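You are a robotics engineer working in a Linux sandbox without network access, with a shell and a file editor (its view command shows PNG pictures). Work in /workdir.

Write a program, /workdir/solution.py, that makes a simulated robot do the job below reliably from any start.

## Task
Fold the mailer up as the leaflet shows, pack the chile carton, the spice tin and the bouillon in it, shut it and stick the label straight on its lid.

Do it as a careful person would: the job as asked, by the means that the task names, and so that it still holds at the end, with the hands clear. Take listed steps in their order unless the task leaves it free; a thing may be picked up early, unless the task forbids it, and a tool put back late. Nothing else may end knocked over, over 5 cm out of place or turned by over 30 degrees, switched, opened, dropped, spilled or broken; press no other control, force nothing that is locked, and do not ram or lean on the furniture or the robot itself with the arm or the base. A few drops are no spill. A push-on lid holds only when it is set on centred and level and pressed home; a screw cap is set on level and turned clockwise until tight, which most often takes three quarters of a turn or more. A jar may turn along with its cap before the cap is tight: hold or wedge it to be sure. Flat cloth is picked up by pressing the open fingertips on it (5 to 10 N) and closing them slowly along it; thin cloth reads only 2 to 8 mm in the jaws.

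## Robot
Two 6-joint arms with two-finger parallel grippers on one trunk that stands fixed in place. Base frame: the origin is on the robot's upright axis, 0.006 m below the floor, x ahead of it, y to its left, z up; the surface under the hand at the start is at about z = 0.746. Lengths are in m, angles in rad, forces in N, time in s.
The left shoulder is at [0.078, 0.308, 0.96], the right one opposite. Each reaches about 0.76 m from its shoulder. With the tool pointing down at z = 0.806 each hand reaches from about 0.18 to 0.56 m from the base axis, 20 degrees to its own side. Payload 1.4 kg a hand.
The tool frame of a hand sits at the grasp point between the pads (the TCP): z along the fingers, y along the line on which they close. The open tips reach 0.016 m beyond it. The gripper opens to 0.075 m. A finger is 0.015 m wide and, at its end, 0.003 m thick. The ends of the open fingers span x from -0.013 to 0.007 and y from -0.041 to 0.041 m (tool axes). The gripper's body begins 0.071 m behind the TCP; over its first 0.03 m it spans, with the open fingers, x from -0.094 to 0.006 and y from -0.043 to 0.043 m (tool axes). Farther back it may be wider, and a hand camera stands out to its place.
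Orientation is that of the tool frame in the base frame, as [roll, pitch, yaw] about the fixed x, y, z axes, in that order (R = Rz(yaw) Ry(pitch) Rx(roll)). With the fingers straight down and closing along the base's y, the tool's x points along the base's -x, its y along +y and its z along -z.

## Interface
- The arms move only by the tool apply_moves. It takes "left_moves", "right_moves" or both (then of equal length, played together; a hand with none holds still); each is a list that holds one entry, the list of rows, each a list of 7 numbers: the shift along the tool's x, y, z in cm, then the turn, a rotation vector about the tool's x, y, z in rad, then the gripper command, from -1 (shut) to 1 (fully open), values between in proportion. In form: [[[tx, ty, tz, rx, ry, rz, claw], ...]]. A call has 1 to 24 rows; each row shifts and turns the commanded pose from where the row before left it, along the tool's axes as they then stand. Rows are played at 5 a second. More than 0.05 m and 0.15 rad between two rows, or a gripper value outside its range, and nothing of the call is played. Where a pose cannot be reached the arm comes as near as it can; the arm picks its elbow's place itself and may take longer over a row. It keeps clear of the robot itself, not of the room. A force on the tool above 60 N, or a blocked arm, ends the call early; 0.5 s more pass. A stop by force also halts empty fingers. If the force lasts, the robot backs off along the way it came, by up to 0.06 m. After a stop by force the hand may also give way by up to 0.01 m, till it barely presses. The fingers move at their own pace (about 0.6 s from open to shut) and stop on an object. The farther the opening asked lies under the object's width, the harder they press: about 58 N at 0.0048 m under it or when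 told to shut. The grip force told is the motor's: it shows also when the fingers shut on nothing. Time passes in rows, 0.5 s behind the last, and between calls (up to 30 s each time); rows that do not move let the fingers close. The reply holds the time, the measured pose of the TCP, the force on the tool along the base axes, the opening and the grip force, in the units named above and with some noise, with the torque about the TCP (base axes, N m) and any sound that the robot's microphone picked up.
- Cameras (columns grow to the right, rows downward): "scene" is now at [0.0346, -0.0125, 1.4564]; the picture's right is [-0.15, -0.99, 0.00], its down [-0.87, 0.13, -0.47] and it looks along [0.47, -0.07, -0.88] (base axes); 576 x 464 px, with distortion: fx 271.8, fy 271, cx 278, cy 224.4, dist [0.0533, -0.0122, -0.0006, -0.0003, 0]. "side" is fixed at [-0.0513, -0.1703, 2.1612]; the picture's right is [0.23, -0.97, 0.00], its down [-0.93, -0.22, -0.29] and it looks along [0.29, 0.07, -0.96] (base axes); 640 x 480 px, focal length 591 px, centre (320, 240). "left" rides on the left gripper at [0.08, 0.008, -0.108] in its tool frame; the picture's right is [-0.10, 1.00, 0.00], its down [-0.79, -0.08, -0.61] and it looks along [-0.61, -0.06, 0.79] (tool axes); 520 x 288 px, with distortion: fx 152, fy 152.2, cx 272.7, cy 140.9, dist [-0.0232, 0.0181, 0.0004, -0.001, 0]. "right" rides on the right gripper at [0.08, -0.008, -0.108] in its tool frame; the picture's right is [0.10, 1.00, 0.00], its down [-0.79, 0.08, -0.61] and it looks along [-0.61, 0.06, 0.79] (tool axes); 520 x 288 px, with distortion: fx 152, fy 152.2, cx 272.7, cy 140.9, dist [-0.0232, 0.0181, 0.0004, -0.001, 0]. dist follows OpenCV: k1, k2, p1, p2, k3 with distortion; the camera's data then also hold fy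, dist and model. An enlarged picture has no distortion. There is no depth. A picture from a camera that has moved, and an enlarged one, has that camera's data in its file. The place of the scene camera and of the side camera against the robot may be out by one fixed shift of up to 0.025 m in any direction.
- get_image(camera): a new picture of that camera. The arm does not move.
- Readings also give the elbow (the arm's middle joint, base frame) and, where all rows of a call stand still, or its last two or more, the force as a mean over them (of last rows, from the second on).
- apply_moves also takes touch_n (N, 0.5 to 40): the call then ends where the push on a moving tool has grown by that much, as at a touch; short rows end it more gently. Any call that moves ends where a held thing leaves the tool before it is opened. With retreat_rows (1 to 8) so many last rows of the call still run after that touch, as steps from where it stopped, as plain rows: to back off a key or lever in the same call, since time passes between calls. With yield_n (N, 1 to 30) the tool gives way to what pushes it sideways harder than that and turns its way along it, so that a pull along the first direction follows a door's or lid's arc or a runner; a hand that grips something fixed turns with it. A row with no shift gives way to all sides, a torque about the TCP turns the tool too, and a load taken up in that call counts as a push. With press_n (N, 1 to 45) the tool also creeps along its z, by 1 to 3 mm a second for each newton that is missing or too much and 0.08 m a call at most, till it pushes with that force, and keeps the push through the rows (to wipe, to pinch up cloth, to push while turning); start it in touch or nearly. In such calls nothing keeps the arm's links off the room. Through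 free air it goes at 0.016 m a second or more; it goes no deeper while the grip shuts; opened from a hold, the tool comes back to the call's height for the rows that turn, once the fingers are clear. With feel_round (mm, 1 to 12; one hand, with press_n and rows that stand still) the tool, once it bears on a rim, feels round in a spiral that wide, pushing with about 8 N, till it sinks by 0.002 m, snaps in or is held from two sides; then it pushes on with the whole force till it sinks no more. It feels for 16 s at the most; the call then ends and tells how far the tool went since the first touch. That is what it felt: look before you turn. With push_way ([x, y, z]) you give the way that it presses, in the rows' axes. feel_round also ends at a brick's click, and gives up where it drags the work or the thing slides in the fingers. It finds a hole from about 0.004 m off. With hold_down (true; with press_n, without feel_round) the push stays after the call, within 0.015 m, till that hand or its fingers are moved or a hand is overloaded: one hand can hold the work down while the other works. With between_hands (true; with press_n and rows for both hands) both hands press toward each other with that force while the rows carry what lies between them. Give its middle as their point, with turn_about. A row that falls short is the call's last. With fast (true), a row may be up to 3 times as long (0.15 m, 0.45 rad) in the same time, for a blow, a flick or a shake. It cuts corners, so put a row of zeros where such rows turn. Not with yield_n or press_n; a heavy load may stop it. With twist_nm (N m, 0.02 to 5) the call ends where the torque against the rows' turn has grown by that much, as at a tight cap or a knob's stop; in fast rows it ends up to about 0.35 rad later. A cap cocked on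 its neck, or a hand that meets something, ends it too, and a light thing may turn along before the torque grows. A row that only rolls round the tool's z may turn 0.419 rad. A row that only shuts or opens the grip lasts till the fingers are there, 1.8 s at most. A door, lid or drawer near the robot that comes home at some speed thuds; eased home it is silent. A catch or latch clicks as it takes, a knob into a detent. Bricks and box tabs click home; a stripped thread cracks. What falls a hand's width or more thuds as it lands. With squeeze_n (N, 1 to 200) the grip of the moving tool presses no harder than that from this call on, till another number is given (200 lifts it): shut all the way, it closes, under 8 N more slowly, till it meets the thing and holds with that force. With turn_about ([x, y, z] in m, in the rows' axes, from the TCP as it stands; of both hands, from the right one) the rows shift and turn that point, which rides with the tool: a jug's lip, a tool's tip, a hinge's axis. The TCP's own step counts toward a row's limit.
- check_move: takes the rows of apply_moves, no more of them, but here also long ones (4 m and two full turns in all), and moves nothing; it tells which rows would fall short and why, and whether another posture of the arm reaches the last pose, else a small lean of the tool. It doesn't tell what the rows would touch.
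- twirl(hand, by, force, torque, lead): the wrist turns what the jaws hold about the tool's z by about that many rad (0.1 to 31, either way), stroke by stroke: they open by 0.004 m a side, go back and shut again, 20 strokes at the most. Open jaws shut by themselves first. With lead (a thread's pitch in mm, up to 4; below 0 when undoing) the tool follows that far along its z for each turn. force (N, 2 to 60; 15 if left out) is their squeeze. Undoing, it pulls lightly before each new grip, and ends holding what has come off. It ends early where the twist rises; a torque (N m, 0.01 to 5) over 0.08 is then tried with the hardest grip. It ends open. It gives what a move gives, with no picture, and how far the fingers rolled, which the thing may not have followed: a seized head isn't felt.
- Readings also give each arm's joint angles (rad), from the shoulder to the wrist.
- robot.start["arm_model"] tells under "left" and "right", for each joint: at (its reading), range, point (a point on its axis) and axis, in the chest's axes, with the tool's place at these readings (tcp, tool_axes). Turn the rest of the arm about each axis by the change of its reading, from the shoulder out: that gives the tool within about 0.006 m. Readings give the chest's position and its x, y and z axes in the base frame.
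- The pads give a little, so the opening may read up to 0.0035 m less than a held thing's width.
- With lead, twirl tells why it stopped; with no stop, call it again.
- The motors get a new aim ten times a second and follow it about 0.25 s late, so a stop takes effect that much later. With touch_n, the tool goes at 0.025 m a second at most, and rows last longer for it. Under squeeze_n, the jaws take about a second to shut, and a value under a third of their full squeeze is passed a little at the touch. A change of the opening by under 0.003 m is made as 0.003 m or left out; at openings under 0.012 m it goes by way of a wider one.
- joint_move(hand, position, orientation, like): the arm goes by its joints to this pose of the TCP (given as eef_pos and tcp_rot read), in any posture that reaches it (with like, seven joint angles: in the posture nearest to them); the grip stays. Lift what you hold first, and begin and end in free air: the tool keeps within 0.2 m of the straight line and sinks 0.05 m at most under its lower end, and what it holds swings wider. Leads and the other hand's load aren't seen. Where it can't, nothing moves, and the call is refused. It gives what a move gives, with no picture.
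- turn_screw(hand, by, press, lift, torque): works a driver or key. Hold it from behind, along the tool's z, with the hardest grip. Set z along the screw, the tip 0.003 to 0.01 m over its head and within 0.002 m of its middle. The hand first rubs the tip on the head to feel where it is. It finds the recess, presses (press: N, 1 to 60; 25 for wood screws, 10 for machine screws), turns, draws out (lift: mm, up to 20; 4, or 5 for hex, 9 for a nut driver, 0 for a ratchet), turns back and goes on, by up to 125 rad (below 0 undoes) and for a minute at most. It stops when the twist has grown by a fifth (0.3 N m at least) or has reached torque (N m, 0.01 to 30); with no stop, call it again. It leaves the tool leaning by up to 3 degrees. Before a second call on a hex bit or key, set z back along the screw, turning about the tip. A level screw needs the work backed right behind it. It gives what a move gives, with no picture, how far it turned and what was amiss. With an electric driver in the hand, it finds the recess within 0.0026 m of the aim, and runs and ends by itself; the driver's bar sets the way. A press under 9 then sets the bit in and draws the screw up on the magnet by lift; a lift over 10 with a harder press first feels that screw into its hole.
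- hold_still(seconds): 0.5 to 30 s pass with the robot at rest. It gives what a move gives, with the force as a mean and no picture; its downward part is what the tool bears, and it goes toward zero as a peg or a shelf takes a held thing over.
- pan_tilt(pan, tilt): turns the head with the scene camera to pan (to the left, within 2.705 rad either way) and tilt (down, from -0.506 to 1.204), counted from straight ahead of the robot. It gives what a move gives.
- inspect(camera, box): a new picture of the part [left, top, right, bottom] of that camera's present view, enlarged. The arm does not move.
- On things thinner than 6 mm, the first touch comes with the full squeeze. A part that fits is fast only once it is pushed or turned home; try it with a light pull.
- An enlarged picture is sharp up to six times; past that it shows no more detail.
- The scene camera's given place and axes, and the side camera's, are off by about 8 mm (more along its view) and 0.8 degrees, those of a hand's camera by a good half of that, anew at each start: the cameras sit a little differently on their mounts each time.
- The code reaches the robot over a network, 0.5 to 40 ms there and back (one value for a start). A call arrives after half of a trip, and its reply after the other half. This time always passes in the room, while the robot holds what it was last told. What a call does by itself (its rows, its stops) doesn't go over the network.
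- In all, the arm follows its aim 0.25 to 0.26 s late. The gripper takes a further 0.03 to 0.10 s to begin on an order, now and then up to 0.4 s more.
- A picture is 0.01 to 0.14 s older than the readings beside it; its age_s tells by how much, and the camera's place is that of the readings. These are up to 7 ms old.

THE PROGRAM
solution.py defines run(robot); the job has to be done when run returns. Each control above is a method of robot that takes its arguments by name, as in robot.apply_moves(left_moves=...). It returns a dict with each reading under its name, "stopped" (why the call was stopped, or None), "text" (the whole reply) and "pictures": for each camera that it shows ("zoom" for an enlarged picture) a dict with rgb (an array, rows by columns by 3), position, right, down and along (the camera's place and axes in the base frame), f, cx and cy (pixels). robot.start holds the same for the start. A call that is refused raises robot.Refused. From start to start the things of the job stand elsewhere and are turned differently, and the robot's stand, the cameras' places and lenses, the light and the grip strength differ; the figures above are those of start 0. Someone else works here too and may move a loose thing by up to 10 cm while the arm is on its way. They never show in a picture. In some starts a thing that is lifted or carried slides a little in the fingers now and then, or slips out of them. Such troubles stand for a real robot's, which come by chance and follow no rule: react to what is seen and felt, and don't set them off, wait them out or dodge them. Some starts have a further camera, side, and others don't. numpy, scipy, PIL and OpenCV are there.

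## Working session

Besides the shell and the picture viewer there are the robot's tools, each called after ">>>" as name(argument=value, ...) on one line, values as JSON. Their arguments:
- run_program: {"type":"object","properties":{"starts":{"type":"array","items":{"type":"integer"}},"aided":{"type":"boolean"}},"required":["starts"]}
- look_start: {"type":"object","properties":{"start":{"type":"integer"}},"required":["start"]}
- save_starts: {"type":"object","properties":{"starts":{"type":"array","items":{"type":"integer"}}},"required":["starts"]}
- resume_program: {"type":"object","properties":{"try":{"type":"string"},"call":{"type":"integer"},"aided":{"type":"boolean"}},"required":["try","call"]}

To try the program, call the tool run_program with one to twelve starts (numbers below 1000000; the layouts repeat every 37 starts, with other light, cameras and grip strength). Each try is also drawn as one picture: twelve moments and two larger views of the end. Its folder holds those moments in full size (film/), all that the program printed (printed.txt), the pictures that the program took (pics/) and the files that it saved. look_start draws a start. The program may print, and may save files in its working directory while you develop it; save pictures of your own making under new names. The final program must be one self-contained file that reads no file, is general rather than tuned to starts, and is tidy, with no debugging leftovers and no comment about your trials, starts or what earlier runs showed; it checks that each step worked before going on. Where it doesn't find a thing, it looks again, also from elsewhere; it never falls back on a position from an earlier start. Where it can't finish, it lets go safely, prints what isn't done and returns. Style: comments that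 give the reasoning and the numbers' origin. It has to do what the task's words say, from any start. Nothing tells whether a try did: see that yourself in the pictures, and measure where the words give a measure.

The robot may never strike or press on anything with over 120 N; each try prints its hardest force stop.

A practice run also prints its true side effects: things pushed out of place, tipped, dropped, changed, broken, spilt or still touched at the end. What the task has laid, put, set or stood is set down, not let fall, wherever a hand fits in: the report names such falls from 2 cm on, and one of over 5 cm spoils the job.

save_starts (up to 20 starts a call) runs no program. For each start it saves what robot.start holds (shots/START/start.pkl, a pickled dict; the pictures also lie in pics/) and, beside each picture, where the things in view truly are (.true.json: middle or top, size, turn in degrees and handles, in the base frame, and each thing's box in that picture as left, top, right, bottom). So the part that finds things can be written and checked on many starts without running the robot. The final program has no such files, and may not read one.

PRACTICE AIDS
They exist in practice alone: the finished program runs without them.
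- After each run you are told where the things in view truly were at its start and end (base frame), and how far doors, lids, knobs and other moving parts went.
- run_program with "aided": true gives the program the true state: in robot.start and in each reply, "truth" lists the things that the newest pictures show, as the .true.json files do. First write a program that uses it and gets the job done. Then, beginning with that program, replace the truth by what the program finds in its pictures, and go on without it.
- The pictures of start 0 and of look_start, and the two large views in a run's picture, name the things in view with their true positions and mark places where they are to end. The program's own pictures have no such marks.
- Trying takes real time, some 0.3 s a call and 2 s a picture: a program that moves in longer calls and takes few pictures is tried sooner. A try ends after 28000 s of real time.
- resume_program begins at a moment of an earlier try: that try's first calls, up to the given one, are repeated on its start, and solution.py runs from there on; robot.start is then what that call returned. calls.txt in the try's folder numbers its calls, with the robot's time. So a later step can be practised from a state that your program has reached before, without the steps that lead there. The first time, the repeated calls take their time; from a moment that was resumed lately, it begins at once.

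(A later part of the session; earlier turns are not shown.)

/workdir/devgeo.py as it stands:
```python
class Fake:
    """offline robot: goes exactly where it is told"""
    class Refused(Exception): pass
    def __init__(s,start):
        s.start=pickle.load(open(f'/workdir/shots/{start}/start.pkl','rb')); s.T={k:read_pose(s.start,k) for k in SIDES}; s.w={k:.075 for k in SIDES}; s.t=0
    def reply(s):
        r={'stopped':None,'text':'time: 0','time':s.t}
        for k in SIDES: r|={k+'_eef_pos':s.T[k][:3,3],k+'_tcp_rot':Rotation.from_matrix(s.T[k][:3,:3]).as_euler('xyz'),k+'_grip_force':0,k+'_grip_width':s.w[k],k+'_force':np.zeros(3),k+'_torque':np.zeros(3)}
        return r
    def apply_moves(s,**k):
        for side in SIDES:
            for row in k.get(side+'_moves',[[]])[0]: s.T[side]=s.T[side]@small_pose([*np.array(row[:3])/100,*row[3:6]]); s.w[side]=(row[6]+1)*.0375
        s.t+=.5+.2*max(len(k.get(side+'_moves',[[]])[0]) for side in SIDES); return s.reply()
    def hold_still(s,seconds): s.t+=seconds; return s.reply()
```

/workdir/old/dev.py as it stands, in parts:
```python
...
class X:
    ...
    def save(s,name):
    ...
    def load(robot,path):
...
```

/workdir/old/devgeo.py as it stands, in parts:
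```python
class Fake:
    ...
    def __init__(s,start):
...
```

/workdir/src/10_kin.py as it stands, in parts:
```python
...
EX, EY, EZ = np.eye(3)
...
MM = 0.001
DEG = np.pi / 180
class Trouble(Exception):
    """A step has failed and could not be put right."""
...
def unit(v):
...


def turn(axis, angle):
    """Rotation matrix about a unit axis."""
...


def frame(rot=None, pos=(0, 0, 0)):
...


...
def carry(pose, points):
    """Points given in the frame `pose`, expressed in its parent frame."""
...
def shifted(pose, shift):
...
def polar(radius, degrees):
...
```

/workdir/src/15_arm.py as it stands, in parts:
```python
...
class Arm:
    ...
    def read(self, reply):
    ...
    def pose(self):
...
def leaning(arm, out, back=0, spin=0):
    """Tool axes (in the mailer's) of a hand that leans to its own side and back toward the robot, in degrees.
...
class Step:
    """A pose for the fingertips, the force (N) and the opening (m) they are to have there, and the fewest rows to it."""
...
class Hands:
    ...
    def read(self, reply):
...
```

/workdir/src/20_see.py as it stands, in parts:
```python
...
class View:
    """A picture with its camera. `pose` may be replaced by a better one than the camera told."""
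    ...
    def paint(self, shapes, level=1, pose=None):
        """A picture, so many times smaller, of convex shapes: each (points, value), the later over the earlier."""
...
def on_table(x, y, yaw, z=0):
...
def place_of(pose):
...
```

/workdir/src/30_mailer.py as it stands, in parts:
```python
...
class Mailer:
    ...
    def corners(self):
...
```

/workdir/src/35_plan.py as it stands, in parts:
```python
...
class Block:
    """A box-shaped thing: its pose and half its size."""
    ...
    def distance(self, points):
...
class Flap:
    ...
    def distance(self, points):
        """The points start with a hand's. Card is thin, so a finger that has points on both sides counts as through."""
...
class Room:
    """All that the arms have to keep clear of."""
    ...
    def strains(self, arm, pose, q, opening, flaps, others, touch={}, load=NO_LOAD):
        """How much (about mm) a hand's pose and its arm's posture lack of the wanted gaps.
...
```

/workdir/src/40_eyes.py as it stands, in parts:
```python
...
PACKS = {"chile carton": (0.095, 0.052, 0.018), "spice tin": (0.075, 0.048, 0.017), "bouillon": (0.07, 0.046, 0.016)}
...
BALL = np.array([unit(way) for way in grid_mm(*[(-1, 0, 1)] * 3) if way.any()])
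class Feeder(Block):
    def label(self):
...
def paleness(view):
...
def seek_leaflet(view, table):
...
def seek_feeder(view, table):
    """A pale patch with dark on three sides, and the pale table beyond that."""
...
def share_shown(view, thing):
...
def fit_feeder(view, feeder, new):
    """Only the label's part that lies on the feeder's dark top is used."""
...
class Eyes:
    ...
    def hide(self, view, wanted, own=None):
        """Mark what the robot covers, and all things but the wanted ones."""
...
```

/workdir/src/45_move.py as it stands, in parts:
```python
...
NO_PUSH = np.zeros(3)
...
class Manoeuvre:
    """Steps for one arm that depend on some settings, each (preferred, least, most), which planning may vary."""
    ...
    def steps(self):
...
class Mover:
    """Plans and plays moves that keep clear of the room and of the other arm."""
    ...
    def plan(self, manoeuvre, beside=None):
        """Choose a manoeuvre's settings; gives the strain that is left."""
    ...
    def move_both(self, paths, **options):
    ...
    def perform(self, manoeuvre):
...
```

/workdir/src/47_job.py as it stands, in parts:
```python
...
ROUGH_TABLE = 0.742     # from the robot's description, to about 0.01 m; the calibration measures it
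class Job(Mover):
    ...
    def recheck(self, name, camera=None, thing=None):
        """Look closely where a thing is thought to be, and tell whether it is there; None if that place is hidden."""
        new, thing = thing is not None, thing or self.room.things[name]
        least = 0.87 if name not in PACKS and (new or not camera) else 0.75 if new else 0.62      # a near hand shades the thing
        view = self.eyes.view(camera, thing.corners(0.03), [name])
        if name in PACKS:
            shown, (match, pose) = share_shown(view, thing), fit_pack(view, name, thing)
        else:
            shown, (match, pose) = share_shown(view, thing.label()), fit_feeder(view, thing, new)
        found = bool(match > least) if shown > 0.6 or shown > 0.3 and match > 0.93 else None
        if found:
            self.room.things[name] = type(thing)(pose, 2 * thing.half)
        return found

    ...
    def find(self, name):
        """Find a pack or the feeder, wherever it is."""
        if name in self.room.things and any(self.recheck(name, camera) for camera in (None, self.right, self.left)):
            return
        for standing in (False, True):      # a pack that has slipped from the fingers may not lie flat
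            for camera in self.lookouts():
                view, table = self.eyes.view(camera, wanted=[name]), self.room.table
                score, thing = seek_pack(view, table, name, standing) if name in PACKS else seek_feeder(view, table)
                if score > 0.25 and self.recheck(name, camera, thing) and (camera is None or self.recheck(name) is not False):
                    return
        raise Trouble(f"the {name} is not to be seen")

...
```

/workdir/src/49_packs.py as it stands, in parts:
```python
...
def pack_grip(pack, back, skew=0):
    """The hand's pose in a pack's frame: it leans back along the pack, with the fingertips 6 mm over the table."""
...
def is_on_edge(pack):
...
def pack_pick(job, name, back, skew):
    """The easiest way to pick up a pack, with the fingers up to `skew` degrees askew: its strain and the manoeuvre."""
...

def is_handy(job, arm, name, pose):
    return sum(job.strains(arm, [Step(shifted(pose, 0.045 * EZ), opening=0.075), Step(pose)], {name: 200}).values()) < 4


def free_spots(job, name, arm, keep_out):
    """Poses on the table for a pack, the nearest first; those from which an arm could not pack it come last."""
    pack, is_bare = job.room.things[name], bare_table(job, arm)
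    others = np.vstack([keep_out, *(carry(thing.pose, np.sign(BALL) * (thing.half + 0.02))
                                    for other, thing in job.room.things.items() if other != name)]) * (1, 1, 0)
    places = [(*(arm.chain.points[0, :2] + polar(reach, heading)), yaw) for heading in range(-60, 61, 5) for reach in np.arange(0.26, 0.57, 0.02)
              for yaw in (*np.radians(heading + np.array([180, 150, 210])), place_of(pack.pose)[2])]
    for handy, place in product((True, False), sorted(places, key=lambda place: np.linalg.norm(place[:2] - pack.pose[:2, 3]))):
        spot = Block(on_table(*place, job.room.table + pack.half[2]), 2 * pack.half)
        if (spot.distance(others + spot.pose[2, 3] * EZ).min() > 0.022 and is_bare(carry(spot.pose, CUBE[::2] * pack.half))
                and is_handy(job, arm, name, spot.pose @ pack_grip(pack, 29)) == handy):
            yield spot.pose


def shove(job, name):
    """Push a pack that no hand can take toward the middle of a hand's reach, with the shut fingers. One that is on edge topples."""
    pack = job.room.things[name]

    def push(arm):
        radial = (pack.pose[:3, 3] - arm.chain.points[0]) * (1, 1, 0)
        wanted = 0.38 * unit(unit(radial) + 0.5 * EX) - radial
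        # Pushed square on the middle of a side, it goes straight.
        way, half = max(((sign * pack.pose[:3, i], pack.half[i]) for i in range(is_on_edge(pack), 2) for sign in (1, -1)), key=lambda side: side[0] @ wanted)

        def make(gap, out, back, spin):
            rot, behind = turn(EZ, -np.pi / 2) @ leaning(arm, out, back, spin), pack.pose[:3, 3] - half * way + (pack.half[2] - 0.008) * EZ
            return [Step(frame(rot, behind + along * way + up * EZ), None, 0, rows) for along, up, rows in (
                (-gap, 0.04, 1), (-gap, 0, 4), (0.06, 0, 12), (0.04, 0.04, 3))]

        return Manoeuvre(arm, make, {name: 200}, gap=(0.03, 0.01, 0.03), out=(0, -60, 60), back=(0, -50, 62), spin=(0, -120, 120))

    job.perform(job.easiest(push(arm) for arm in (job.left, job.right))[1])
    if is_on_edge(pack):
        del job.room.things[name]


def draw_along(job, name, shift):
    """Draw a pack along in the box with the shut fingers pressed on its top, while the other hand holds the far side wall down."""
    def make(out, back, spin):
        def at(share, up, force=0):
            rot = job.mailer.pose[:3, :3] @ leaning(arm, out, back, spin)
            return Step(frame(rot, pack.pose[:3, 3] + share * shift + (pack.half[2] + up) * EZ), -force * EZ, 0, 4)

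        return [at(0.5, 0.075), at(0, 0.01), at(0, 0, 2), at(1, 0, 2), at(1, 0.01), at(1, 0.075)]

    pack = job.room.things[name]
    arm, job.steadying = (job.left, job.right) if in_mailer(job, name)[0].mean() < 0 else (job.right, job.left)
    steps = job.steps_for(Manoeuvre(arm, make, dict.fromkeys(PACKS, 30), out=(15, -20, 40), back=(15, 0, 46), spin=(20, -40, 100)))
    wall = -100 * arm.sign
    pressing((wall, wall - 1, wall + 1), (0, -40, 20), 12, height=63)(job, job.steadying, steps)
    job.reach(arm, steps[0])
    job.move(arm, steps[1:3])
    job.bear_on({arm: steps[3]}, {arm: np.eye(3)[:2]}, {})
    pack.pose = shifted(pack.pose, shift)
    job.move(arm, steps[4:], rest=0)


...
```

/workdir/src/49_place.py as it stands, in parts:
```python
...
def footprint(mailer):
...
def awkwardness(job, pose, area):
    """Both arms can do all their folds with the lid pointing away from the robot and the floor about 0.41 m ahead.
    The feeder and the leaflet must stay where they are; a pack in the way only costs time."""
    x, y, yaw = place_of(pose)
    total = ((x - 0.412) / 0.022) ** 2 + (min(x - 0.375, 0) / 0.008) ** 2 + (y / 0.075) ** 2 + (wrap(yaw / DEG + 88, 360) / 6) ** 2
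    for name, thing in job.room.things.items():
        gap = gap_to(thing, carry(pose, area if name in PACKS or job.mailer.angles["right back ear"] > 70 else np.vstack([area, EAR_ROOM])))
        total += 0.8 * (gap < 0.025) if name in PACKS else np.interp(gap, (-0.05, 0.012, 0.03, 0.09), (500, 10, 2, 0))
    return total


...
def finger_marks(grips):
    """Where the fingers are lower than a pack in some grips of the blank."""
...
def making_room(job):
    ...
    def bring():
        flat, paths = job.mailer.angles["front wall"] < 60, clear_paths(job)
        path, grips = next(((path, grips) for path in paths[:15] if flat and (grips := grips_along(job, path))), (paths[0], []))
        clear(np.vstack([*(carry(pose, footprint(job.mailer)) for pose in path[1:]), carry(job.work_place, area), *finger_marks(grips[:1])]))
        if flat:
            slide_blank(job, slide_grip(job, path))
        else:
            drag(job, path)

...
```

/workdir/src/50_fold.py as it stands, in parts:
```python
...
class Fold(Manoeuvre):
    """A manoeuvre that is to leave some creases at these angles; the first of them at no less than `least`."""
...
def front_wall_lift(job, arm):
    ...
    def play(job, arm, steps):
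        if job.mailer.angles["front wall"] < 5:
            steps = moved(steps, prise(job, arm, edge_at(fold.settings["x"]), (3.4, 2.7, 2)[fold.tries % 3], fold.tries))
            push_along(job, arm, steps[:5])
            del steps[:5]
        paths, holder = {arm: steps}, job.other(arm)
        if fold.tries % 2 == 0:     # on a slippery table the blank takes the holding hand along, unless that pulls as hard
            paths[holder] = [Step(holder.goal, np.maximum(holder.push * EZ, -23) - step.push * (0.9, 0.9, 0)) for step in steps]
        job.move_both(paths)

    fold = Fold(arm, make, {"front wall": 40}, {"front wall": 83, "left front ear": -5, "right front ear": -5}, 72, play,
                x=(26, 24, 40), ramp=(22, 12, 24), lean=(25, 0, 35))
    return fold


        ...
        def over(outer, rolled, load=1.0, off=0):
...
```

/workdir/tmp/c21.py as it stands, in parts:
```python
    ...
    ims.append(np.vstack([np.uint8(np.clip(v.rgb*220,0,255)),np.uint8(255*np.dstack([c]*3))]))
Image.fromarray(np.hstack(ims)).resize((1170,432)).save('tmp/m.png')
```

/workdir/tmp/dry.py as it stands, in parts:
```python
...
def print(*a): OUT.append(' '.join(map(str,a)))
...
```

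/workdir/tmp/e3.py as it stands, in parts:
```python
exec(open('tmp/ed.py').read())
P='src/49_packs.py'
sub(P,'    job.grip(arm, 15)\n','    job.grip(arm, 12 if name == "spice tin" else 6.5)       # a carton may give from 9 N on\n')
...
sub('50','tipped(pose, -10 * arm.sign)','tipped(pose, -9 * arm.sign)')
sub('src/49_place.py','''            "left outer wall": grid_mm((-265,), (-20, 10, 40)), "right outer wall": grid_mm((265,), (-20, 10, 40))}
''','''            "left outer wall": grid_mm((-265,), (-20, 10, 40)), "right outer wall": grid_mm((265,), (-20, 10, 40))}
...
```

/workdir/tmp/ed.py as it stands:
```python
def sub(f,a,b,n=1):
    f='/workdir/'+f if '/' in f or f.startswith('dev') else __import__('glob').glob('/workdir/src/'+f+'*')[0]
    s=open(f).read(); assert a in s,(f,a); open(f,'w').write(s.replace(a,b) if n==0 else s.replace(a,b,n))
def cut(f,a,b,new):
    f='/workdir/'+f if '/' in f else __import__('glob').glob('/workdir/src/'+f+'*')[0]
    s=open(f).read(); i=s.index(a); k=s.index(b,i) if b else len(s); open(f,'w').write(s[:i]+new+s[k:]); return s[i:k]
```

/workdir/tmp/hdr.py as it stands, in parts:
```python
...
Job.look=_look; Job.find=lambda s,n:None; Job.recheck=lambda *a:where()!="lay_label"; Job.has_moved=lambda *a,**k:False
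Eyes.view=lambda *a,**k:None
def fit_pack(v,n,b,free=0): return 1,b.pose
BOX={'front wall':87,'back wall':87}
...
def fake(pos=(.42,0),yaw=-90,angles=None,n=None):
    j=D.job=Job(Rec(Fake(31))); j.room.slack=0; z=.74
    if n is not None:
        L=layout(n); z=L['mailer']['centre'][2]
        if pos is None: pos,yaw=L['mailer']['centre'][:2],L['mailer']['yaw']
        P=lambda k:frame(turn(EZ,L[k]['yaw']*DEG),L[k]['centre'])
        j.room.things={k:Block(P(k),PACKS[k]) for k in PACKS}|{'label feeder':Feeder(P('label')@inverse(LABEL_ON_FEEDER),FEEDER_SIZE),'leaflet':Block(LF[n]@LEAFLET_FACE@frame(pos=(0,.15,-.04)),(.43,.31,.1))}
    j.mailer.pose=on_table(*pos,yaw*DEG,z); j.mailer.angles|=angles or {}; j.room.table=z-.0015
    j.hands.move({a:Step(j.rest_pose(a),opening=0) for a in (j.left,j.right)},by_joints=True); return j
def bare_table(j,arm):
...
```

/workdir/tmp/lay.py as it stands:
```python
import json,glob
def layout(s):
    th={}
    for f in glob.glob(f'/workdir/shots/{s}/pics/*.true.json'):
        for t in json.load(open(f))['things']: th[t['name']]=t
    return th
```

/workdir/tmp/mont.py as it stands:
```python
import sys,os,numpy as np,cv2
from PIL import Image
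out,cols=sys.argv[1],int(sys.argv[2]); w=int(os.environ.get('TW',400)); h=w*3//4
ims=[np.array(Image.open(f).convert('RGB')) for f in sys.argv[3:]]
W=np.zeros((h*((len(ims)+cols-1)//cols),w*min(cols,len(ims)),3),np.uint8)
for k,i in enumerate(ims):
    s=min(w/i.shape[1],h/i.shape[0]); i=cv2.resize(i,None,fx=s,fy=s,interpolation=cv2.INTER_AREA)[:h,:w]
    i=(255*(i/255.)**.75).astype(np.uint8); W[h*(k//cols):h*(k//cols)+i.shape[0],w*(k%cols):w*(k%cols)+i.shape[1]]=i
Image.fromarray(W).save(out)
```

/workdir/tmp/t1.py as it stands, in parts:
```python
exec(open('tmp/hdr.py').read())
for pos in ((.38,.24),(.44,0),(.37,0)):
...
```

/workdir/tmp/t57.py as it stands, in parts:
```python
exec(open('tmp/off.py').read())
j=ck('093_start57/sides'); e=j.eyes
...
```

```bash
cd /workdir && cat > tmp/t71.py <<'EOF'
exec(open('tmp/hdr.py').read().replace("Eyes.view=lambda *a,**k:None",""))
j=fake((.271,0),-124); j.room.slack=Room(j.mailer,0).slack; print(j.room.slack)
fs=sorted(glob.glob('runs/095_start71/pics/*scene.png'))
v=View(pic(fs[2])); j.eyes.hide(v,['label feeder'])
s,l=seek_leaflet(v,ROUGH_TABLE); j.room.things['leaflet']=l
v=View(pic(fs[2])); j.eyes.hide(v,['label feeder'])
s,f=seek_feeder(v,ROUGH_TABLE); print(s,place_of(f.pose),v.white)
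im=over(v,v.paint([(f.corners(),1)]))
Image.fromarray(np.hstack([im[130:300,300:500],np.uint8(255*np.repeat(paleness(v)[130:300,300:500,None],3,2))])).resize((1000,425)).save('tmp/m.png')
EOF
python3 tmp/t71.py | tail -2
```

```text
0.025Traceback (most recent call last):
  File "/workdir/tmp/t71.py", line 4, in <module>
    v=View(pic(fs[2])); j.eyes.hide(v,['label feeder'])
           ^^^
NameError: name 'pic' is not defined
```

View /workdir/tmp/m.png

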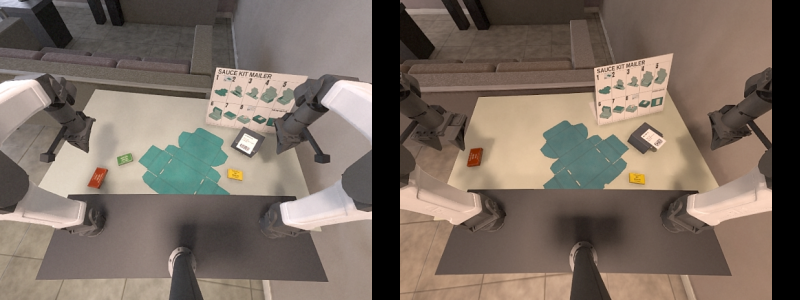

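```bash
cd /workdir && cat >> tmp/hdr.py <<'EOF'
import json
_o=open('tmp/off.py').read(); exec(_o[_o.index('def pic'):])
EOF
python3 tmp/t71.py | tail -2
```

```text
leaflet 0.66 675,-387,852
0.22755195 [ 0.44   -0.3627 -2.3853] [218. 196. 180.]
```

View /workdir/tmp/m.png

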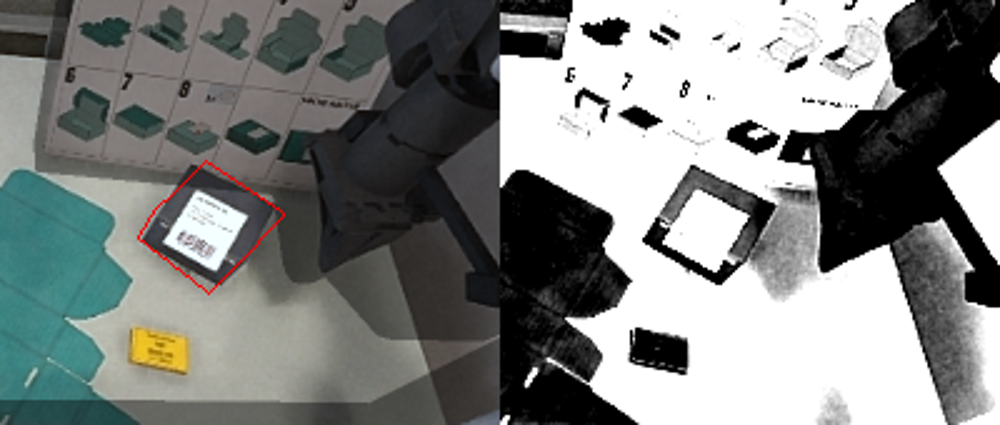

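```bash
cd /workdir && grep "^TIP" runs/092_start70/log.txt | cut -c5-60 | tr '\n' ';' | cut -c1-1100; echo; cat > tmp/t71.py <<'EOF'
exec(open('tmp/hdr.py').read())
fs=sorted(glob.glob('runs/095_start71/pics/*zoom.png'))
ims=[Image.open(f).convert('RGB') for f in fs if json.load(open(f[:-4]+'.json'))['position'][1]<0][:2]
print([i.size for i in ims]); Image.fromarray(np.hstack([np.array(i.resize((330,260))) for i in ims])).save('tmp/m.png')
EOF
python3 tmp/t71.py
```

```text
in r60.4 a0.7 F0.3 slid2/-0 f-3,-5,0;in r55.5 a2.6 F-0.0 slid0/-0 f2,-10,16;in r67.4 a-0.1 F1.3 slid-1/-0 f1,-9,10;25 r60.7 a22.5 F22.3 slid2/-0 f0,-6,-5;3:40 r60.7 a35.2 F35.0 slid5/-2 f1,-5,-2;3:55 r59.3 a44.3 F44.6 slid8/-3 f0,-6,0;3:70 r56.7 a49.9 F51.3 slid11/-4 f-1,-9,1;3:90 r49.5 a82.5 F82.2 slid11/-4 f0,-7,1;3:110 r48.3 a103.2 F103.8 slid11/-4 f1,-6,4;3:128 r47.8 a123.3 F126.3 slid11/-4 f0,-5,5;3:144 r46.9 a136.6 F140.0 slid11/-4 f0,-7,11;3:144 r46.8 a137.3 F140.9 slid11/-4 f0,-4,9;3:115 r51.6 a110.9 F113.5 slid11/-4 f-1,1,0;3:90 r52.4 a77.4 F84.2 slid11/-4 f0,1,-1;3:70 r57.4 a55.9 F83.9 slid11/-4 f0,1,-1;3:66 r88.8 a60.8 F83.9 slid11/-4 f-1,0,-2;

[(520, 289), (520, 289)]
```

View /workdir/tmp/m.png

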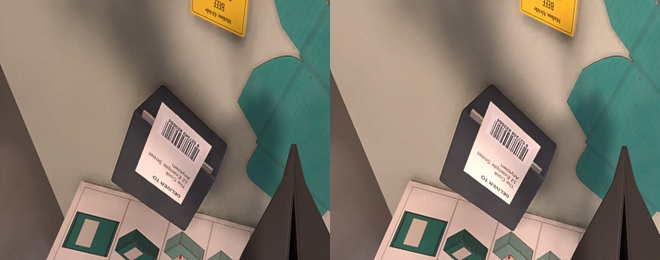

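```bash
cd /workdir && grep "spice tin\|TIN" runs/095_start65/log.txt | head -14 | cut -c1-120; python3 tmp/mont.py tmp/m.png 2 $(ls runs/095_start65/pics/*left.png | tail -4) 
```

```text
1 survey travel | MAI306,-34,732/-51/0 CAR315,368,739/85/0 TIN229,258,739/162/0 BOU240,-261,738/-97/0 LAB425,-355,806/-4
98 recheck spice tin None True 0.91 err 1,1,0/3
104 recheck spice tin None True 0.91 err 1,1,0/3
127 recheck spice tin None True 0.91 err 2,0,0/3
130 picked_up travel | TIN179,254,739/162/0
131 recheck spice tin left False 0.07
>> While trying to move the spice tin out of the way: the spice tin has moved.
135 recheck spice tin None False 0.13
136 recheck spice tin None False 0.13
137 recheck spice tin right None 0.00
138 recheck spice tin left False 0.50
140 recheck spice tin None None 0.00
142 recheck spice tin left None 0.00
144 recheck spice tin right None 0.00
```

View /workdir/tmp/m.png

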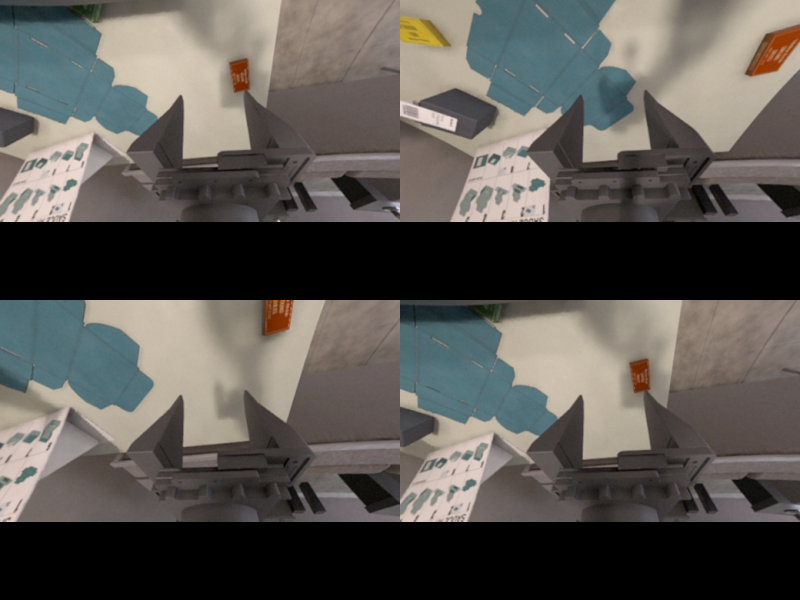

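```bash
cd /workdir && grep -v "None 0.00\| insist \| look " runs/095_start65/log.txt | sed -n '/^138 /,$p' | head -22 | cut -c1-130; sed -n '/^class Room/,$p' src/35_plan.py | head -75
```

```text
138 recheck spice tin left False 0.50
169 recheck spice tin left True 0.78 err -7,0,0/2
170 recheck spice tin None None 0.95
easiest l pack_pick -30,0,0 plate:20
easiest r shove 0,45,-24,63 plate:8
174 shove r-289,74,48 e0,4,-2 f0,0,0 | TIN145,205,739/132/0
179 recheck spice tin left False 0.00
182 recheck spice tin left False 0.00
249 recheck spice tin left False 0.37
>> While trying to bring the mailer within reach: the spice tin is not to be seen.
262 recheck spice tin left False 0.00
265 recheck spice tin left False 0.00
305 recheck spice tin left False 0.38
332 recheck spice tin left False 0.39
>> While trying to bring the mailer within reach: the spice tin is not to be seen.
345 recheck spice tin left False 0.00
348 recheck spice tin left False 0.00
388 recheck spice tin left False 0.38
415 recheck spice tin left False 0.29
>> While trying to bring the mailer within reach: the spice tin is not to be seen.
428 recheck spice tin left False 0.00
431 recheck spice tin left False 0.00
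class Room:
    """All that the arms have to keep clear of."""

    def __init__(self, mailer, table):
        self.mailer, self.table, self.things = mailer, table, {}
        self.slack = 0.025      # how much farther to keep from things as long as the arms' errors are unknown
        self.caution = 0.0      # and how much farther from the robot itself, once it has refused a move

    def body_strains(self, balls, others, real=True):
        """`others` are the other arm's balls in its real postures and in its commanded ones."""
        kind, apart = "" if real else "pushing ", np.minimum(ball_gaps(balls, others[0], real), ball_gaps(balls, others[1], False))
        return {kind + "plate": shortfall(PLATE.distance(balls) - BALL_RADII - self.caution, 17),
                kind + "arm": shortfall(apart - self.caution, 22)}

    def strains(self, arm, pose, q, opening, flaps, others, touch={}, load=NO_LOAD):
        """How much (about mm) a hand's pose and its arm's posture lack of the wanted gaps.
        `touch` tells for things and flaps how many mm of the fingers may touch them."""
        balls, radii = arm_balls(arm, q, opening), BALL_RADII[ARM_BALLS]
        hand = np.vstack([HAND_POINTS + opening * HAND_SPREAD, load])
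        points = np.vstack([carry(pose, hand), balls[ARM_BALLS]])
        sizes = np.append(np.zeros(len(hand)), radii)
        behind = np.concatenate([-HAND_POINTS[:, 2] / MM, np.zeros(len(load)), np.full(len(radii), 200)])
        out = self.body_strains(balls, others)
        out["table"] = shortfall((points[:, 2] - sizes)[behind > 40] - self.table, 12)
        for name, thing in [*self.things.items(), *((flap.name, flap) for flap in flaps)]:
            slack = self.slack + (name in LID_PARTS and LID_PARTS.isdisjoint(touch)) * 0.014
            gaps, beyond = thing.distance(points) - sizes - slack, behind - touch.get(name, -50)
            if gaps.min() < 8 * MM:
                out[name] = max(out.get(name, 0), shortfall(gaps[beyond > 0], np.minimum(beyond[beyond > 0] / 7, 8)))
        return out


def reluctance(free, settings):
    """A small cost for settings that are not the preferred ones."""
    return 4 * sum(((settings[name] - preferred) / (most - least)) ** 2 for name, (preferred, least, most) in free.items())


def search(cost, free, start=None):
    """The values of the `free` settings, each (preferred, least, most), that cost least: a pattern search from
    the preferred ones, and from random ones as long as these leave a real strain."""
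    preferred, low, high = np.array(list(free.values()), float).reshape(-1, 3).T
    span, random = high - low, np.random.default_rng(0)

    def total(values):
        settings = dict(zip(free, values))
        return cost(settings) + reluctance(free, settings)

    def descend(values):
        least = total(values)
        for share in (0.2, 0.1, 0.05, 0.025):
            moved = least > 0.3
            while moved:
                moved = False
                for change in np.vstack([np.diag(span), -np.diag(span)]) * share:
                    tried = np.clip(values + change, low, high)
                    if (tried != values).any() and (worth := total(tried)) < least - 0.02:
                        values, least, moved = tried, worth, True
        return least, values

    least, best = descend(preferred if start is None else np.array([start[name] for name in free]))
    for _ in range(2):
        if least > 7:
            worth, values = descend(min(random.uniform(low, high, (40, len(span))), key=total))
            if worth < least:
                least, best = worth, values
    return dict(zip(free, best))
```

```bash
cd /workdir && grep -n "^def shortfall" -A4 src/35_plan.py; grep -n "shove(" src/*.py; python3 - <<'EOF'
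exec(open('tmp/ed.py').read())
f='src/49_packs.py'
cut(f,'def is_handy(job, arm, name, pose):','def free_spots','''def grip_strain(job, arm, name, pose):
    return sum(job.strains(arm, [Step(shifted(pose, 0.045 * EZ), opening=0.075), Step(pose)], {name: 200}).values())


def is_handy(job, arm, name, pose):
    return grip_strain(job, arm, name, pose) < 4


def other_things(job, name, keep_out):
    """Points on the table that a pack has to keep off."""
    return np.vstack([keep_out, *(carry(thing.pose, np.sign(BALL) * (thing.half + 0.02))
                                  for other, thing in job.room.things.items() if other != name)]) * (1, 1, 0)


''')
sub(f,'''    pack, is_bare = job.room.things[name], bare_table(job, arm)
    others = np.vstack([keep_out, *(carry(thing.pose, np.sign(BALL) * (thing.half + 0.02))
                                    for other, thing in job.room.things.items() if other != name)]) * (1, 1, 0)
''','''    pack, is_bare, others = job.room.things[name], bare_table(job, arm), other_things(job, name, keep_out)
''')
cut(f,'def shove(job, name):','def draw_along','''def shove(job, name):
    """Move a pack that no hand can take by 60 mm, to where it is handier. The shut fingers push it square on the middle
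    of a side, which topples one that stands; where there is no room for that, they bear on its top and draw it."""
    def moving(arm, way, half):
        def make(gap, out, back, spin):
            rot, top = turn(EZ, -np.pi / 2) @ leaning(arm, out, back, spin), pack.pose[:3, 3] + pack.half[2] * EZ
            start = top - (half + gap) * way - 0.008 * EZ if half else top + (0.03 - gap) * way
            end, down = start + (0.06 + gap * bool(half)) * way, NO_PUSH if half else -3.5 * EZ
            return [Step(frame(rot, at), push, 0, rows) for at, push, rows in (
                (start + 0.04 * EZ, NO_PUSH, 1), (start, down, 5), (end, down, 12), (end + 0.04 * EZ - 0.015 * way, NO_PUSH, 4))]

        return Manoeuvre(arm, make, {name: 200}, gap=(0.03, 0.012, 0.03), out=(0, -60, 60), back=(0, -50, 62), spin=(0, -120, 120))

    def awkward(way):
        spot = Block(shifted(pack.pose, 0.06 * way), 2 * pack.half)
        strain = min(grip_strain(job, arm, name, spot.pose @ pack_grip(pack, back, end)) for arm in arms for back in (0, 29) for end in (0, 180))
        off_middle = np.hypot(spot.pose[0, 3] - 0.42, abs(spot.pose[1, 3]) - 0.32)      # of a hand's reach
        return min(strain / 4, 20) + 100 * off_middle + 10 * (spot.distance(others).min() < 5 * MM) + job.random.uniform(0, 3)

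    pack, arms = job.room.things[name], (job.left, job.right)
    others = other_things(job, name, carry(job.mailer.pose, footprint(job.mailer))) + pack.pose[2, 3] * EZ
    ways = [(sign * pack.pose[:3, i], pack.half[i]) for i in range(is_on_edge(pack), 2) for sign in (1, -1)]
    ways += [(np.append(polar(1, heading), 0), 0) for heading in range(0, 360, 45) if not is_on_edge(pack)]
    ranked = sorted(((awkward(way) + 5 * (not half), way, half) for way, half in ways), key=lambda option: option[0])
    options = {moving(arm, way, half): cost for cost, way, half in ranked[:6] for arm in arms}
    job.perform(min(options, key=lambda manoeuvre: options[manoeuvre] + job.plan(manoeuvre)))
    if is_on_edge(pack):
        del job.room.things[name]


''')
sub('src/49_place.py','(min(x - 0.375, 0) / 0.008) ** 2','(min(x - 0.375, 0) / 0.011) ** 4')
sub('src/49_place.py','''*finger_marks(grips[:1])]))
''','''*finger_marks(grips[:1])]))
        if not np.allclose(job.mailer.pose[:3, 3], path[0][:3, 3], atol=0.012):
            raise Trouble("the mailer has moved")
''')
cut('50','        paths, holder = {arm: steps}, job.other(arm)','    fold = Fold(arm, make, {"front wall": 40}','''        holder = job.other(arm)
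        for step in steps:      # one by one, which gives the crease time to yield
            # On a slippery table the blank takes the holding hand along, unless that pulls as hard.
            pull = {holder: [Step(holder.goal, np.maximum(holder.push * EZ, -24) - step.push * (0.9, 0.9, 0))]}
            job.move_both({arm: [step]} | ({} if fold.tries % 2 and holder.push[2] < -26 else pull), rest=0)

''')
cut('47','        new, thing = thing is not None','        if found:','''        new, thing = thing is not None, thing or self.room.things[name]
        view = self.eyes.view(camera, thing.corners(0.03), [name, "leaflet"])       # the leaflet stands behind everything
        if name in PACKS:
            shown, (match, pose) = share_shown(view, thing), fit_pack(view, name, thing)
            least = 0.75 if new or not np.allclose(pose[:3, 3], thing.pose[:3, 3], atol=0.012) else 0.62
        else:
            shown, (match, pose) = share_shown(view, thing.label()), fit_feeder(view, thing, new)
            least = 0.87 if new or not camera else 0.62      # a near hand shades the thing
        found = bool(match > least) if shown > 0.6 or shown > 0.3 and match > 0.93 else None
''')
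sub('47','if score > 0.25 and','if score > (0.1 if standing or name not in PACKS else 0.25) and')
EOF
cat > tmp/t1.py <<'EOF'
exec(open('tmp/hdr.py').read())
import time
def _perform(s,m):
    st=m.steps(); d=(st[2].pose-st[1].pose)[:3,3]; top=st[1].push.any()
    p=s.room.things[NAME]; p.pose=shifted(p.pose,unit(d)*.052); OUT.append(f"{m.arm.side[0]} {'draw' if top else 'push'} {np.degrees(np.arctan2(d[1],d[0])):.0f} s{s.plan(m):.0f}")
Mover.perform=_perform
for NAME,at,mp,ang in (('spice tin',(.179,.254,162),((.306,-.034),-51),{}),('bouillon',(.517,-.136,0),((.388,0),-91),BOX),('bouillon',(.472,-.145,0),((.388,0),-91),BOX),('bouillon',(.40,-.14,90),((.388,0),-91),BOX),
   ('chile carton',(.70,.13,-86),((.39,0),-90),BOX),('chile carton',(.68,.3,40),((.39,0),-90),{}),('bouillon',(.16,-.4,-75),((.39,0),-90),{}),('chile carton',(.55,.0,90),((.39,0),-90),BOX),('spice tin',(.26,.0,90),((.39,0),-90),BOX)):
    j=fake(*mp,ang,n=20); j.room.things={k:v for k,v in j.room.things.items() if k not in PACKS}
    j.room.things[NAME]=Block(on_table(*at[:2],at[2]*DEG,j.room.table+.008),PACKS[NAME]); OUT=[]; t=time.time()
    for i in range(4):
        s=pack_pick(j,NAME,(15,-30,45),8)[0]; OUT.append(f"[{s:.0f}]")
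        if s<12: break
        shove(j,NAME)
    print('R',NAME,at,*OUT,f"{time.time()-t:.0f}s",flush=True)
EOF
timeout 570 python3 tmp/t1.py 2>&1 | grep "^R\|Error\|line" | cut -c1-170
```

```text
107:def shortfall(gaps, wanted):
108-    """By how many mm the nearest gap is under the wanted one; further such gaps add a little, to show the way out."""
109-    short = np.maximum(wanted - gaps / MM, 0)
110-    return short.max(initial=0) + 0.03 * short.sum()
111-
src/49_packs.py:95:def shove(job, name):
src/49_packs.py:143:        return shove(job, name)
src/49_packs.py:149:        return shove(job, name)
R spice tin (0.179, 0.254, 162) [26] l draw 0 s0 [0] 8s
R bouillon (0.517, -0.136, 0) [19] r draw -45 s0 [6] 21s
R bouillon (0.472, -0.145, 0) [24] r draw -135 s0 [18] r push -90 s0 [0] 34s
R bouillon (0.4, -0.14, 90) [0] 3s
R chile carton (0.7, 0.13, -86) [371] l push 94 s0 [362] l push -176 s0 [102] l push -176 s0 [0] 40s
R chile carton (0.68, 0.3, 40) [0] 1s
R bouillon (0.16, -0.4, -75) [68] r draw 0 s0 [8] 9s
R chile carton (0.55, 0.0, 90) [0] 2s
R spice tin (0.26, 0.0, 90) [2] 2s
```

```bash
cd /workdir; python3 tmp/unused.py; grep -n "leaflet\"\])\|0.1 if standing" src/47_job.py | cut -c1-140; grep -n "one by one" -A4 src/50_fold.py | cut -c1-150; cat exp/full.py; sed -n 1,52p dev.py | cut -c1-210
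```

```text
2875 lines; longest 170 ; >140: 26
31:        view = self.eyes.view(camera, thing.corners(0.03), [name, "leaflet"])       # the leaflet stands behind everything
67:                if score > (0.1 if standing or name not in PACKS else 0.25) and self.recheck(name, camera, thing) and (camera is None or 
75:            view = self.eyes.view(camera, wanted=["leaflet"])
154:        for step in steps:      # one by one, which gives the crease time to yield
155-            # On a slippery table the blank takes the holding hand along, unless that pulls as hard.
156-            pull = {holder: [Step(holder.goal, np.maximum(holder.push * EZ, -24) - step.push * (0.9, 0.9, 0))]}
157-            job.move_both({arm: [step]} | ({} if fold.tries % 2 and holder.push[2] < -26 else pull), rest=0)
158-
@hook(None,'label_offset')
def _(old,j):
    r=old(j); say('label offset',None if r is None else ints(r*(1000,1000,1/DEG))); return r
def run(robot):
    phases(begin(robot), *STAGES.values())
@hook(None,'lid_flaps')
def _(old,j): old(j); checkpoint('lid_flaps')
# ---------------------------------------------------------------- dev helpers
import pickle, os, time, sys, io, traceback
from PIL import Image
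cv2.setNumThreads(1)
np.set_printoptions(precision=4, suppress=True, linewidth=170)
class D:
    job=None; T0=None; M0=None; k=0; out=None; truth={}; seen={}; dry=False; use_truth=False; quiet=False; keep=True; t0=time.process_time()
def say(*a,loud=False):
    t=' '.join(' '.join(str(x) for x in a).split())
    if D.dry or loud: print(t)
    if not D.dry:
        D.out=D.out or open('log.txt','w'); D.out.write(t+'\n'); D.out.flush()
def extra(r): return [l for l in r['text'].split('\n') if l and not l.startswith(('time:','left_','right_','chest ','head pan','stops so far')) and 'joints allow' not in l]
class Rec:
    def __init__(s, robot, n=0):
        s.r = robot; s.start = robot.start; s.Refused = robot.Refused; s.n = n; s.last = robot.start; s.note(s.start)
    def note(s,r):
        if 'time' in r: s.time=r['time']
        for t in r.get('truth',()): D.truth[t['name']]=t|{'n':s.n}
    def __getattr__(s, name):
        def f(**k):
            try: r = getattr(s.r, name)(**k)
            except s.Refused as e: say('!! refused',s.n,name,e); raise
            if name=='check_move': return r
            s.n += 1; s.last = r; s.note(r); e=extra(r)
            if e and name not in ('get_image','inspect','pan_tilt'): say('!!',s.n,where(),*e)
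            return r
        return f
def where():
    f=sys._getframe(1)
    while f and ('job' not in f.f_locals or f.f_code.co_name[0]=='<'): f=f.f_back
    return f.f_code.co_name if f else ''
SHORT={'front wall':'F','back wall':'B','lid':'lid','tuck flap':'tuck'}
for _s in SIDES:
    for _a,_b in (('front ear','fe'),('back ear','be'),('outer wall','o'),('wall top','t'),('inner wall','i'),('lid wing','w')): SHORT[_s+' '+_a]=_s[0].upper()+_b
def read_pose(r,s): return frame(Rotation.from_euler('xyz',r[s+'_tcp_rot']).as_matrix(), r[s+'_eef_pos'])
def ints(v,k=1): return ','.join(str(int(round(x*k))) for x in v)
def changed(k,v):
    if isinstance(v,str) and D.seen.get(k)==v or not isinstance(v,str) and abs(D.seen.get(k,0)-v)<(1 if abs(v)<4 else 2.5): return False
    D.seen[k]=v; return True
def tru():
    t=D.truth; out=[]
    for n in ('mailer',*PACKS,'label','label feeder'):
        if n in t:
            m=t[n]; M=f"{n.split()[-1][:3].upper()}{ints(m['centre'],1000)}/{m['yaw']:.0f}/{m['tilt']}"
            if changed(n,M): out.append(M)
    return ' '.join(out+[f"{b}{t['mailer '+a]['now']:.{int(abs(t['mailer '+a]['now'])<4)}f}" for a,b in SHORT.items() if 'mailer '+a in t and changed(b,t['mailer '+a]['now'])])
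def TM():
    t=D.truth; c=np.array(t['mailer']['centre']); a=[t['mailer']['yaw']*DEG]
    for n,o in (('right outer wall',0),('left outer wall',np.pi),('back wall',-np.pi/2),('front wall',np.pi/2)):
        if t.get('mailer '+n,{}).get('n')==t['mailer']['n']: d=t['mailer '+n]['pivot']-c; a.append(a[0]+wrap(np.arctan2(d[1],d[0])+o-a[0]))
    return frame(turn(EZ,np.mean(a)),c)
```

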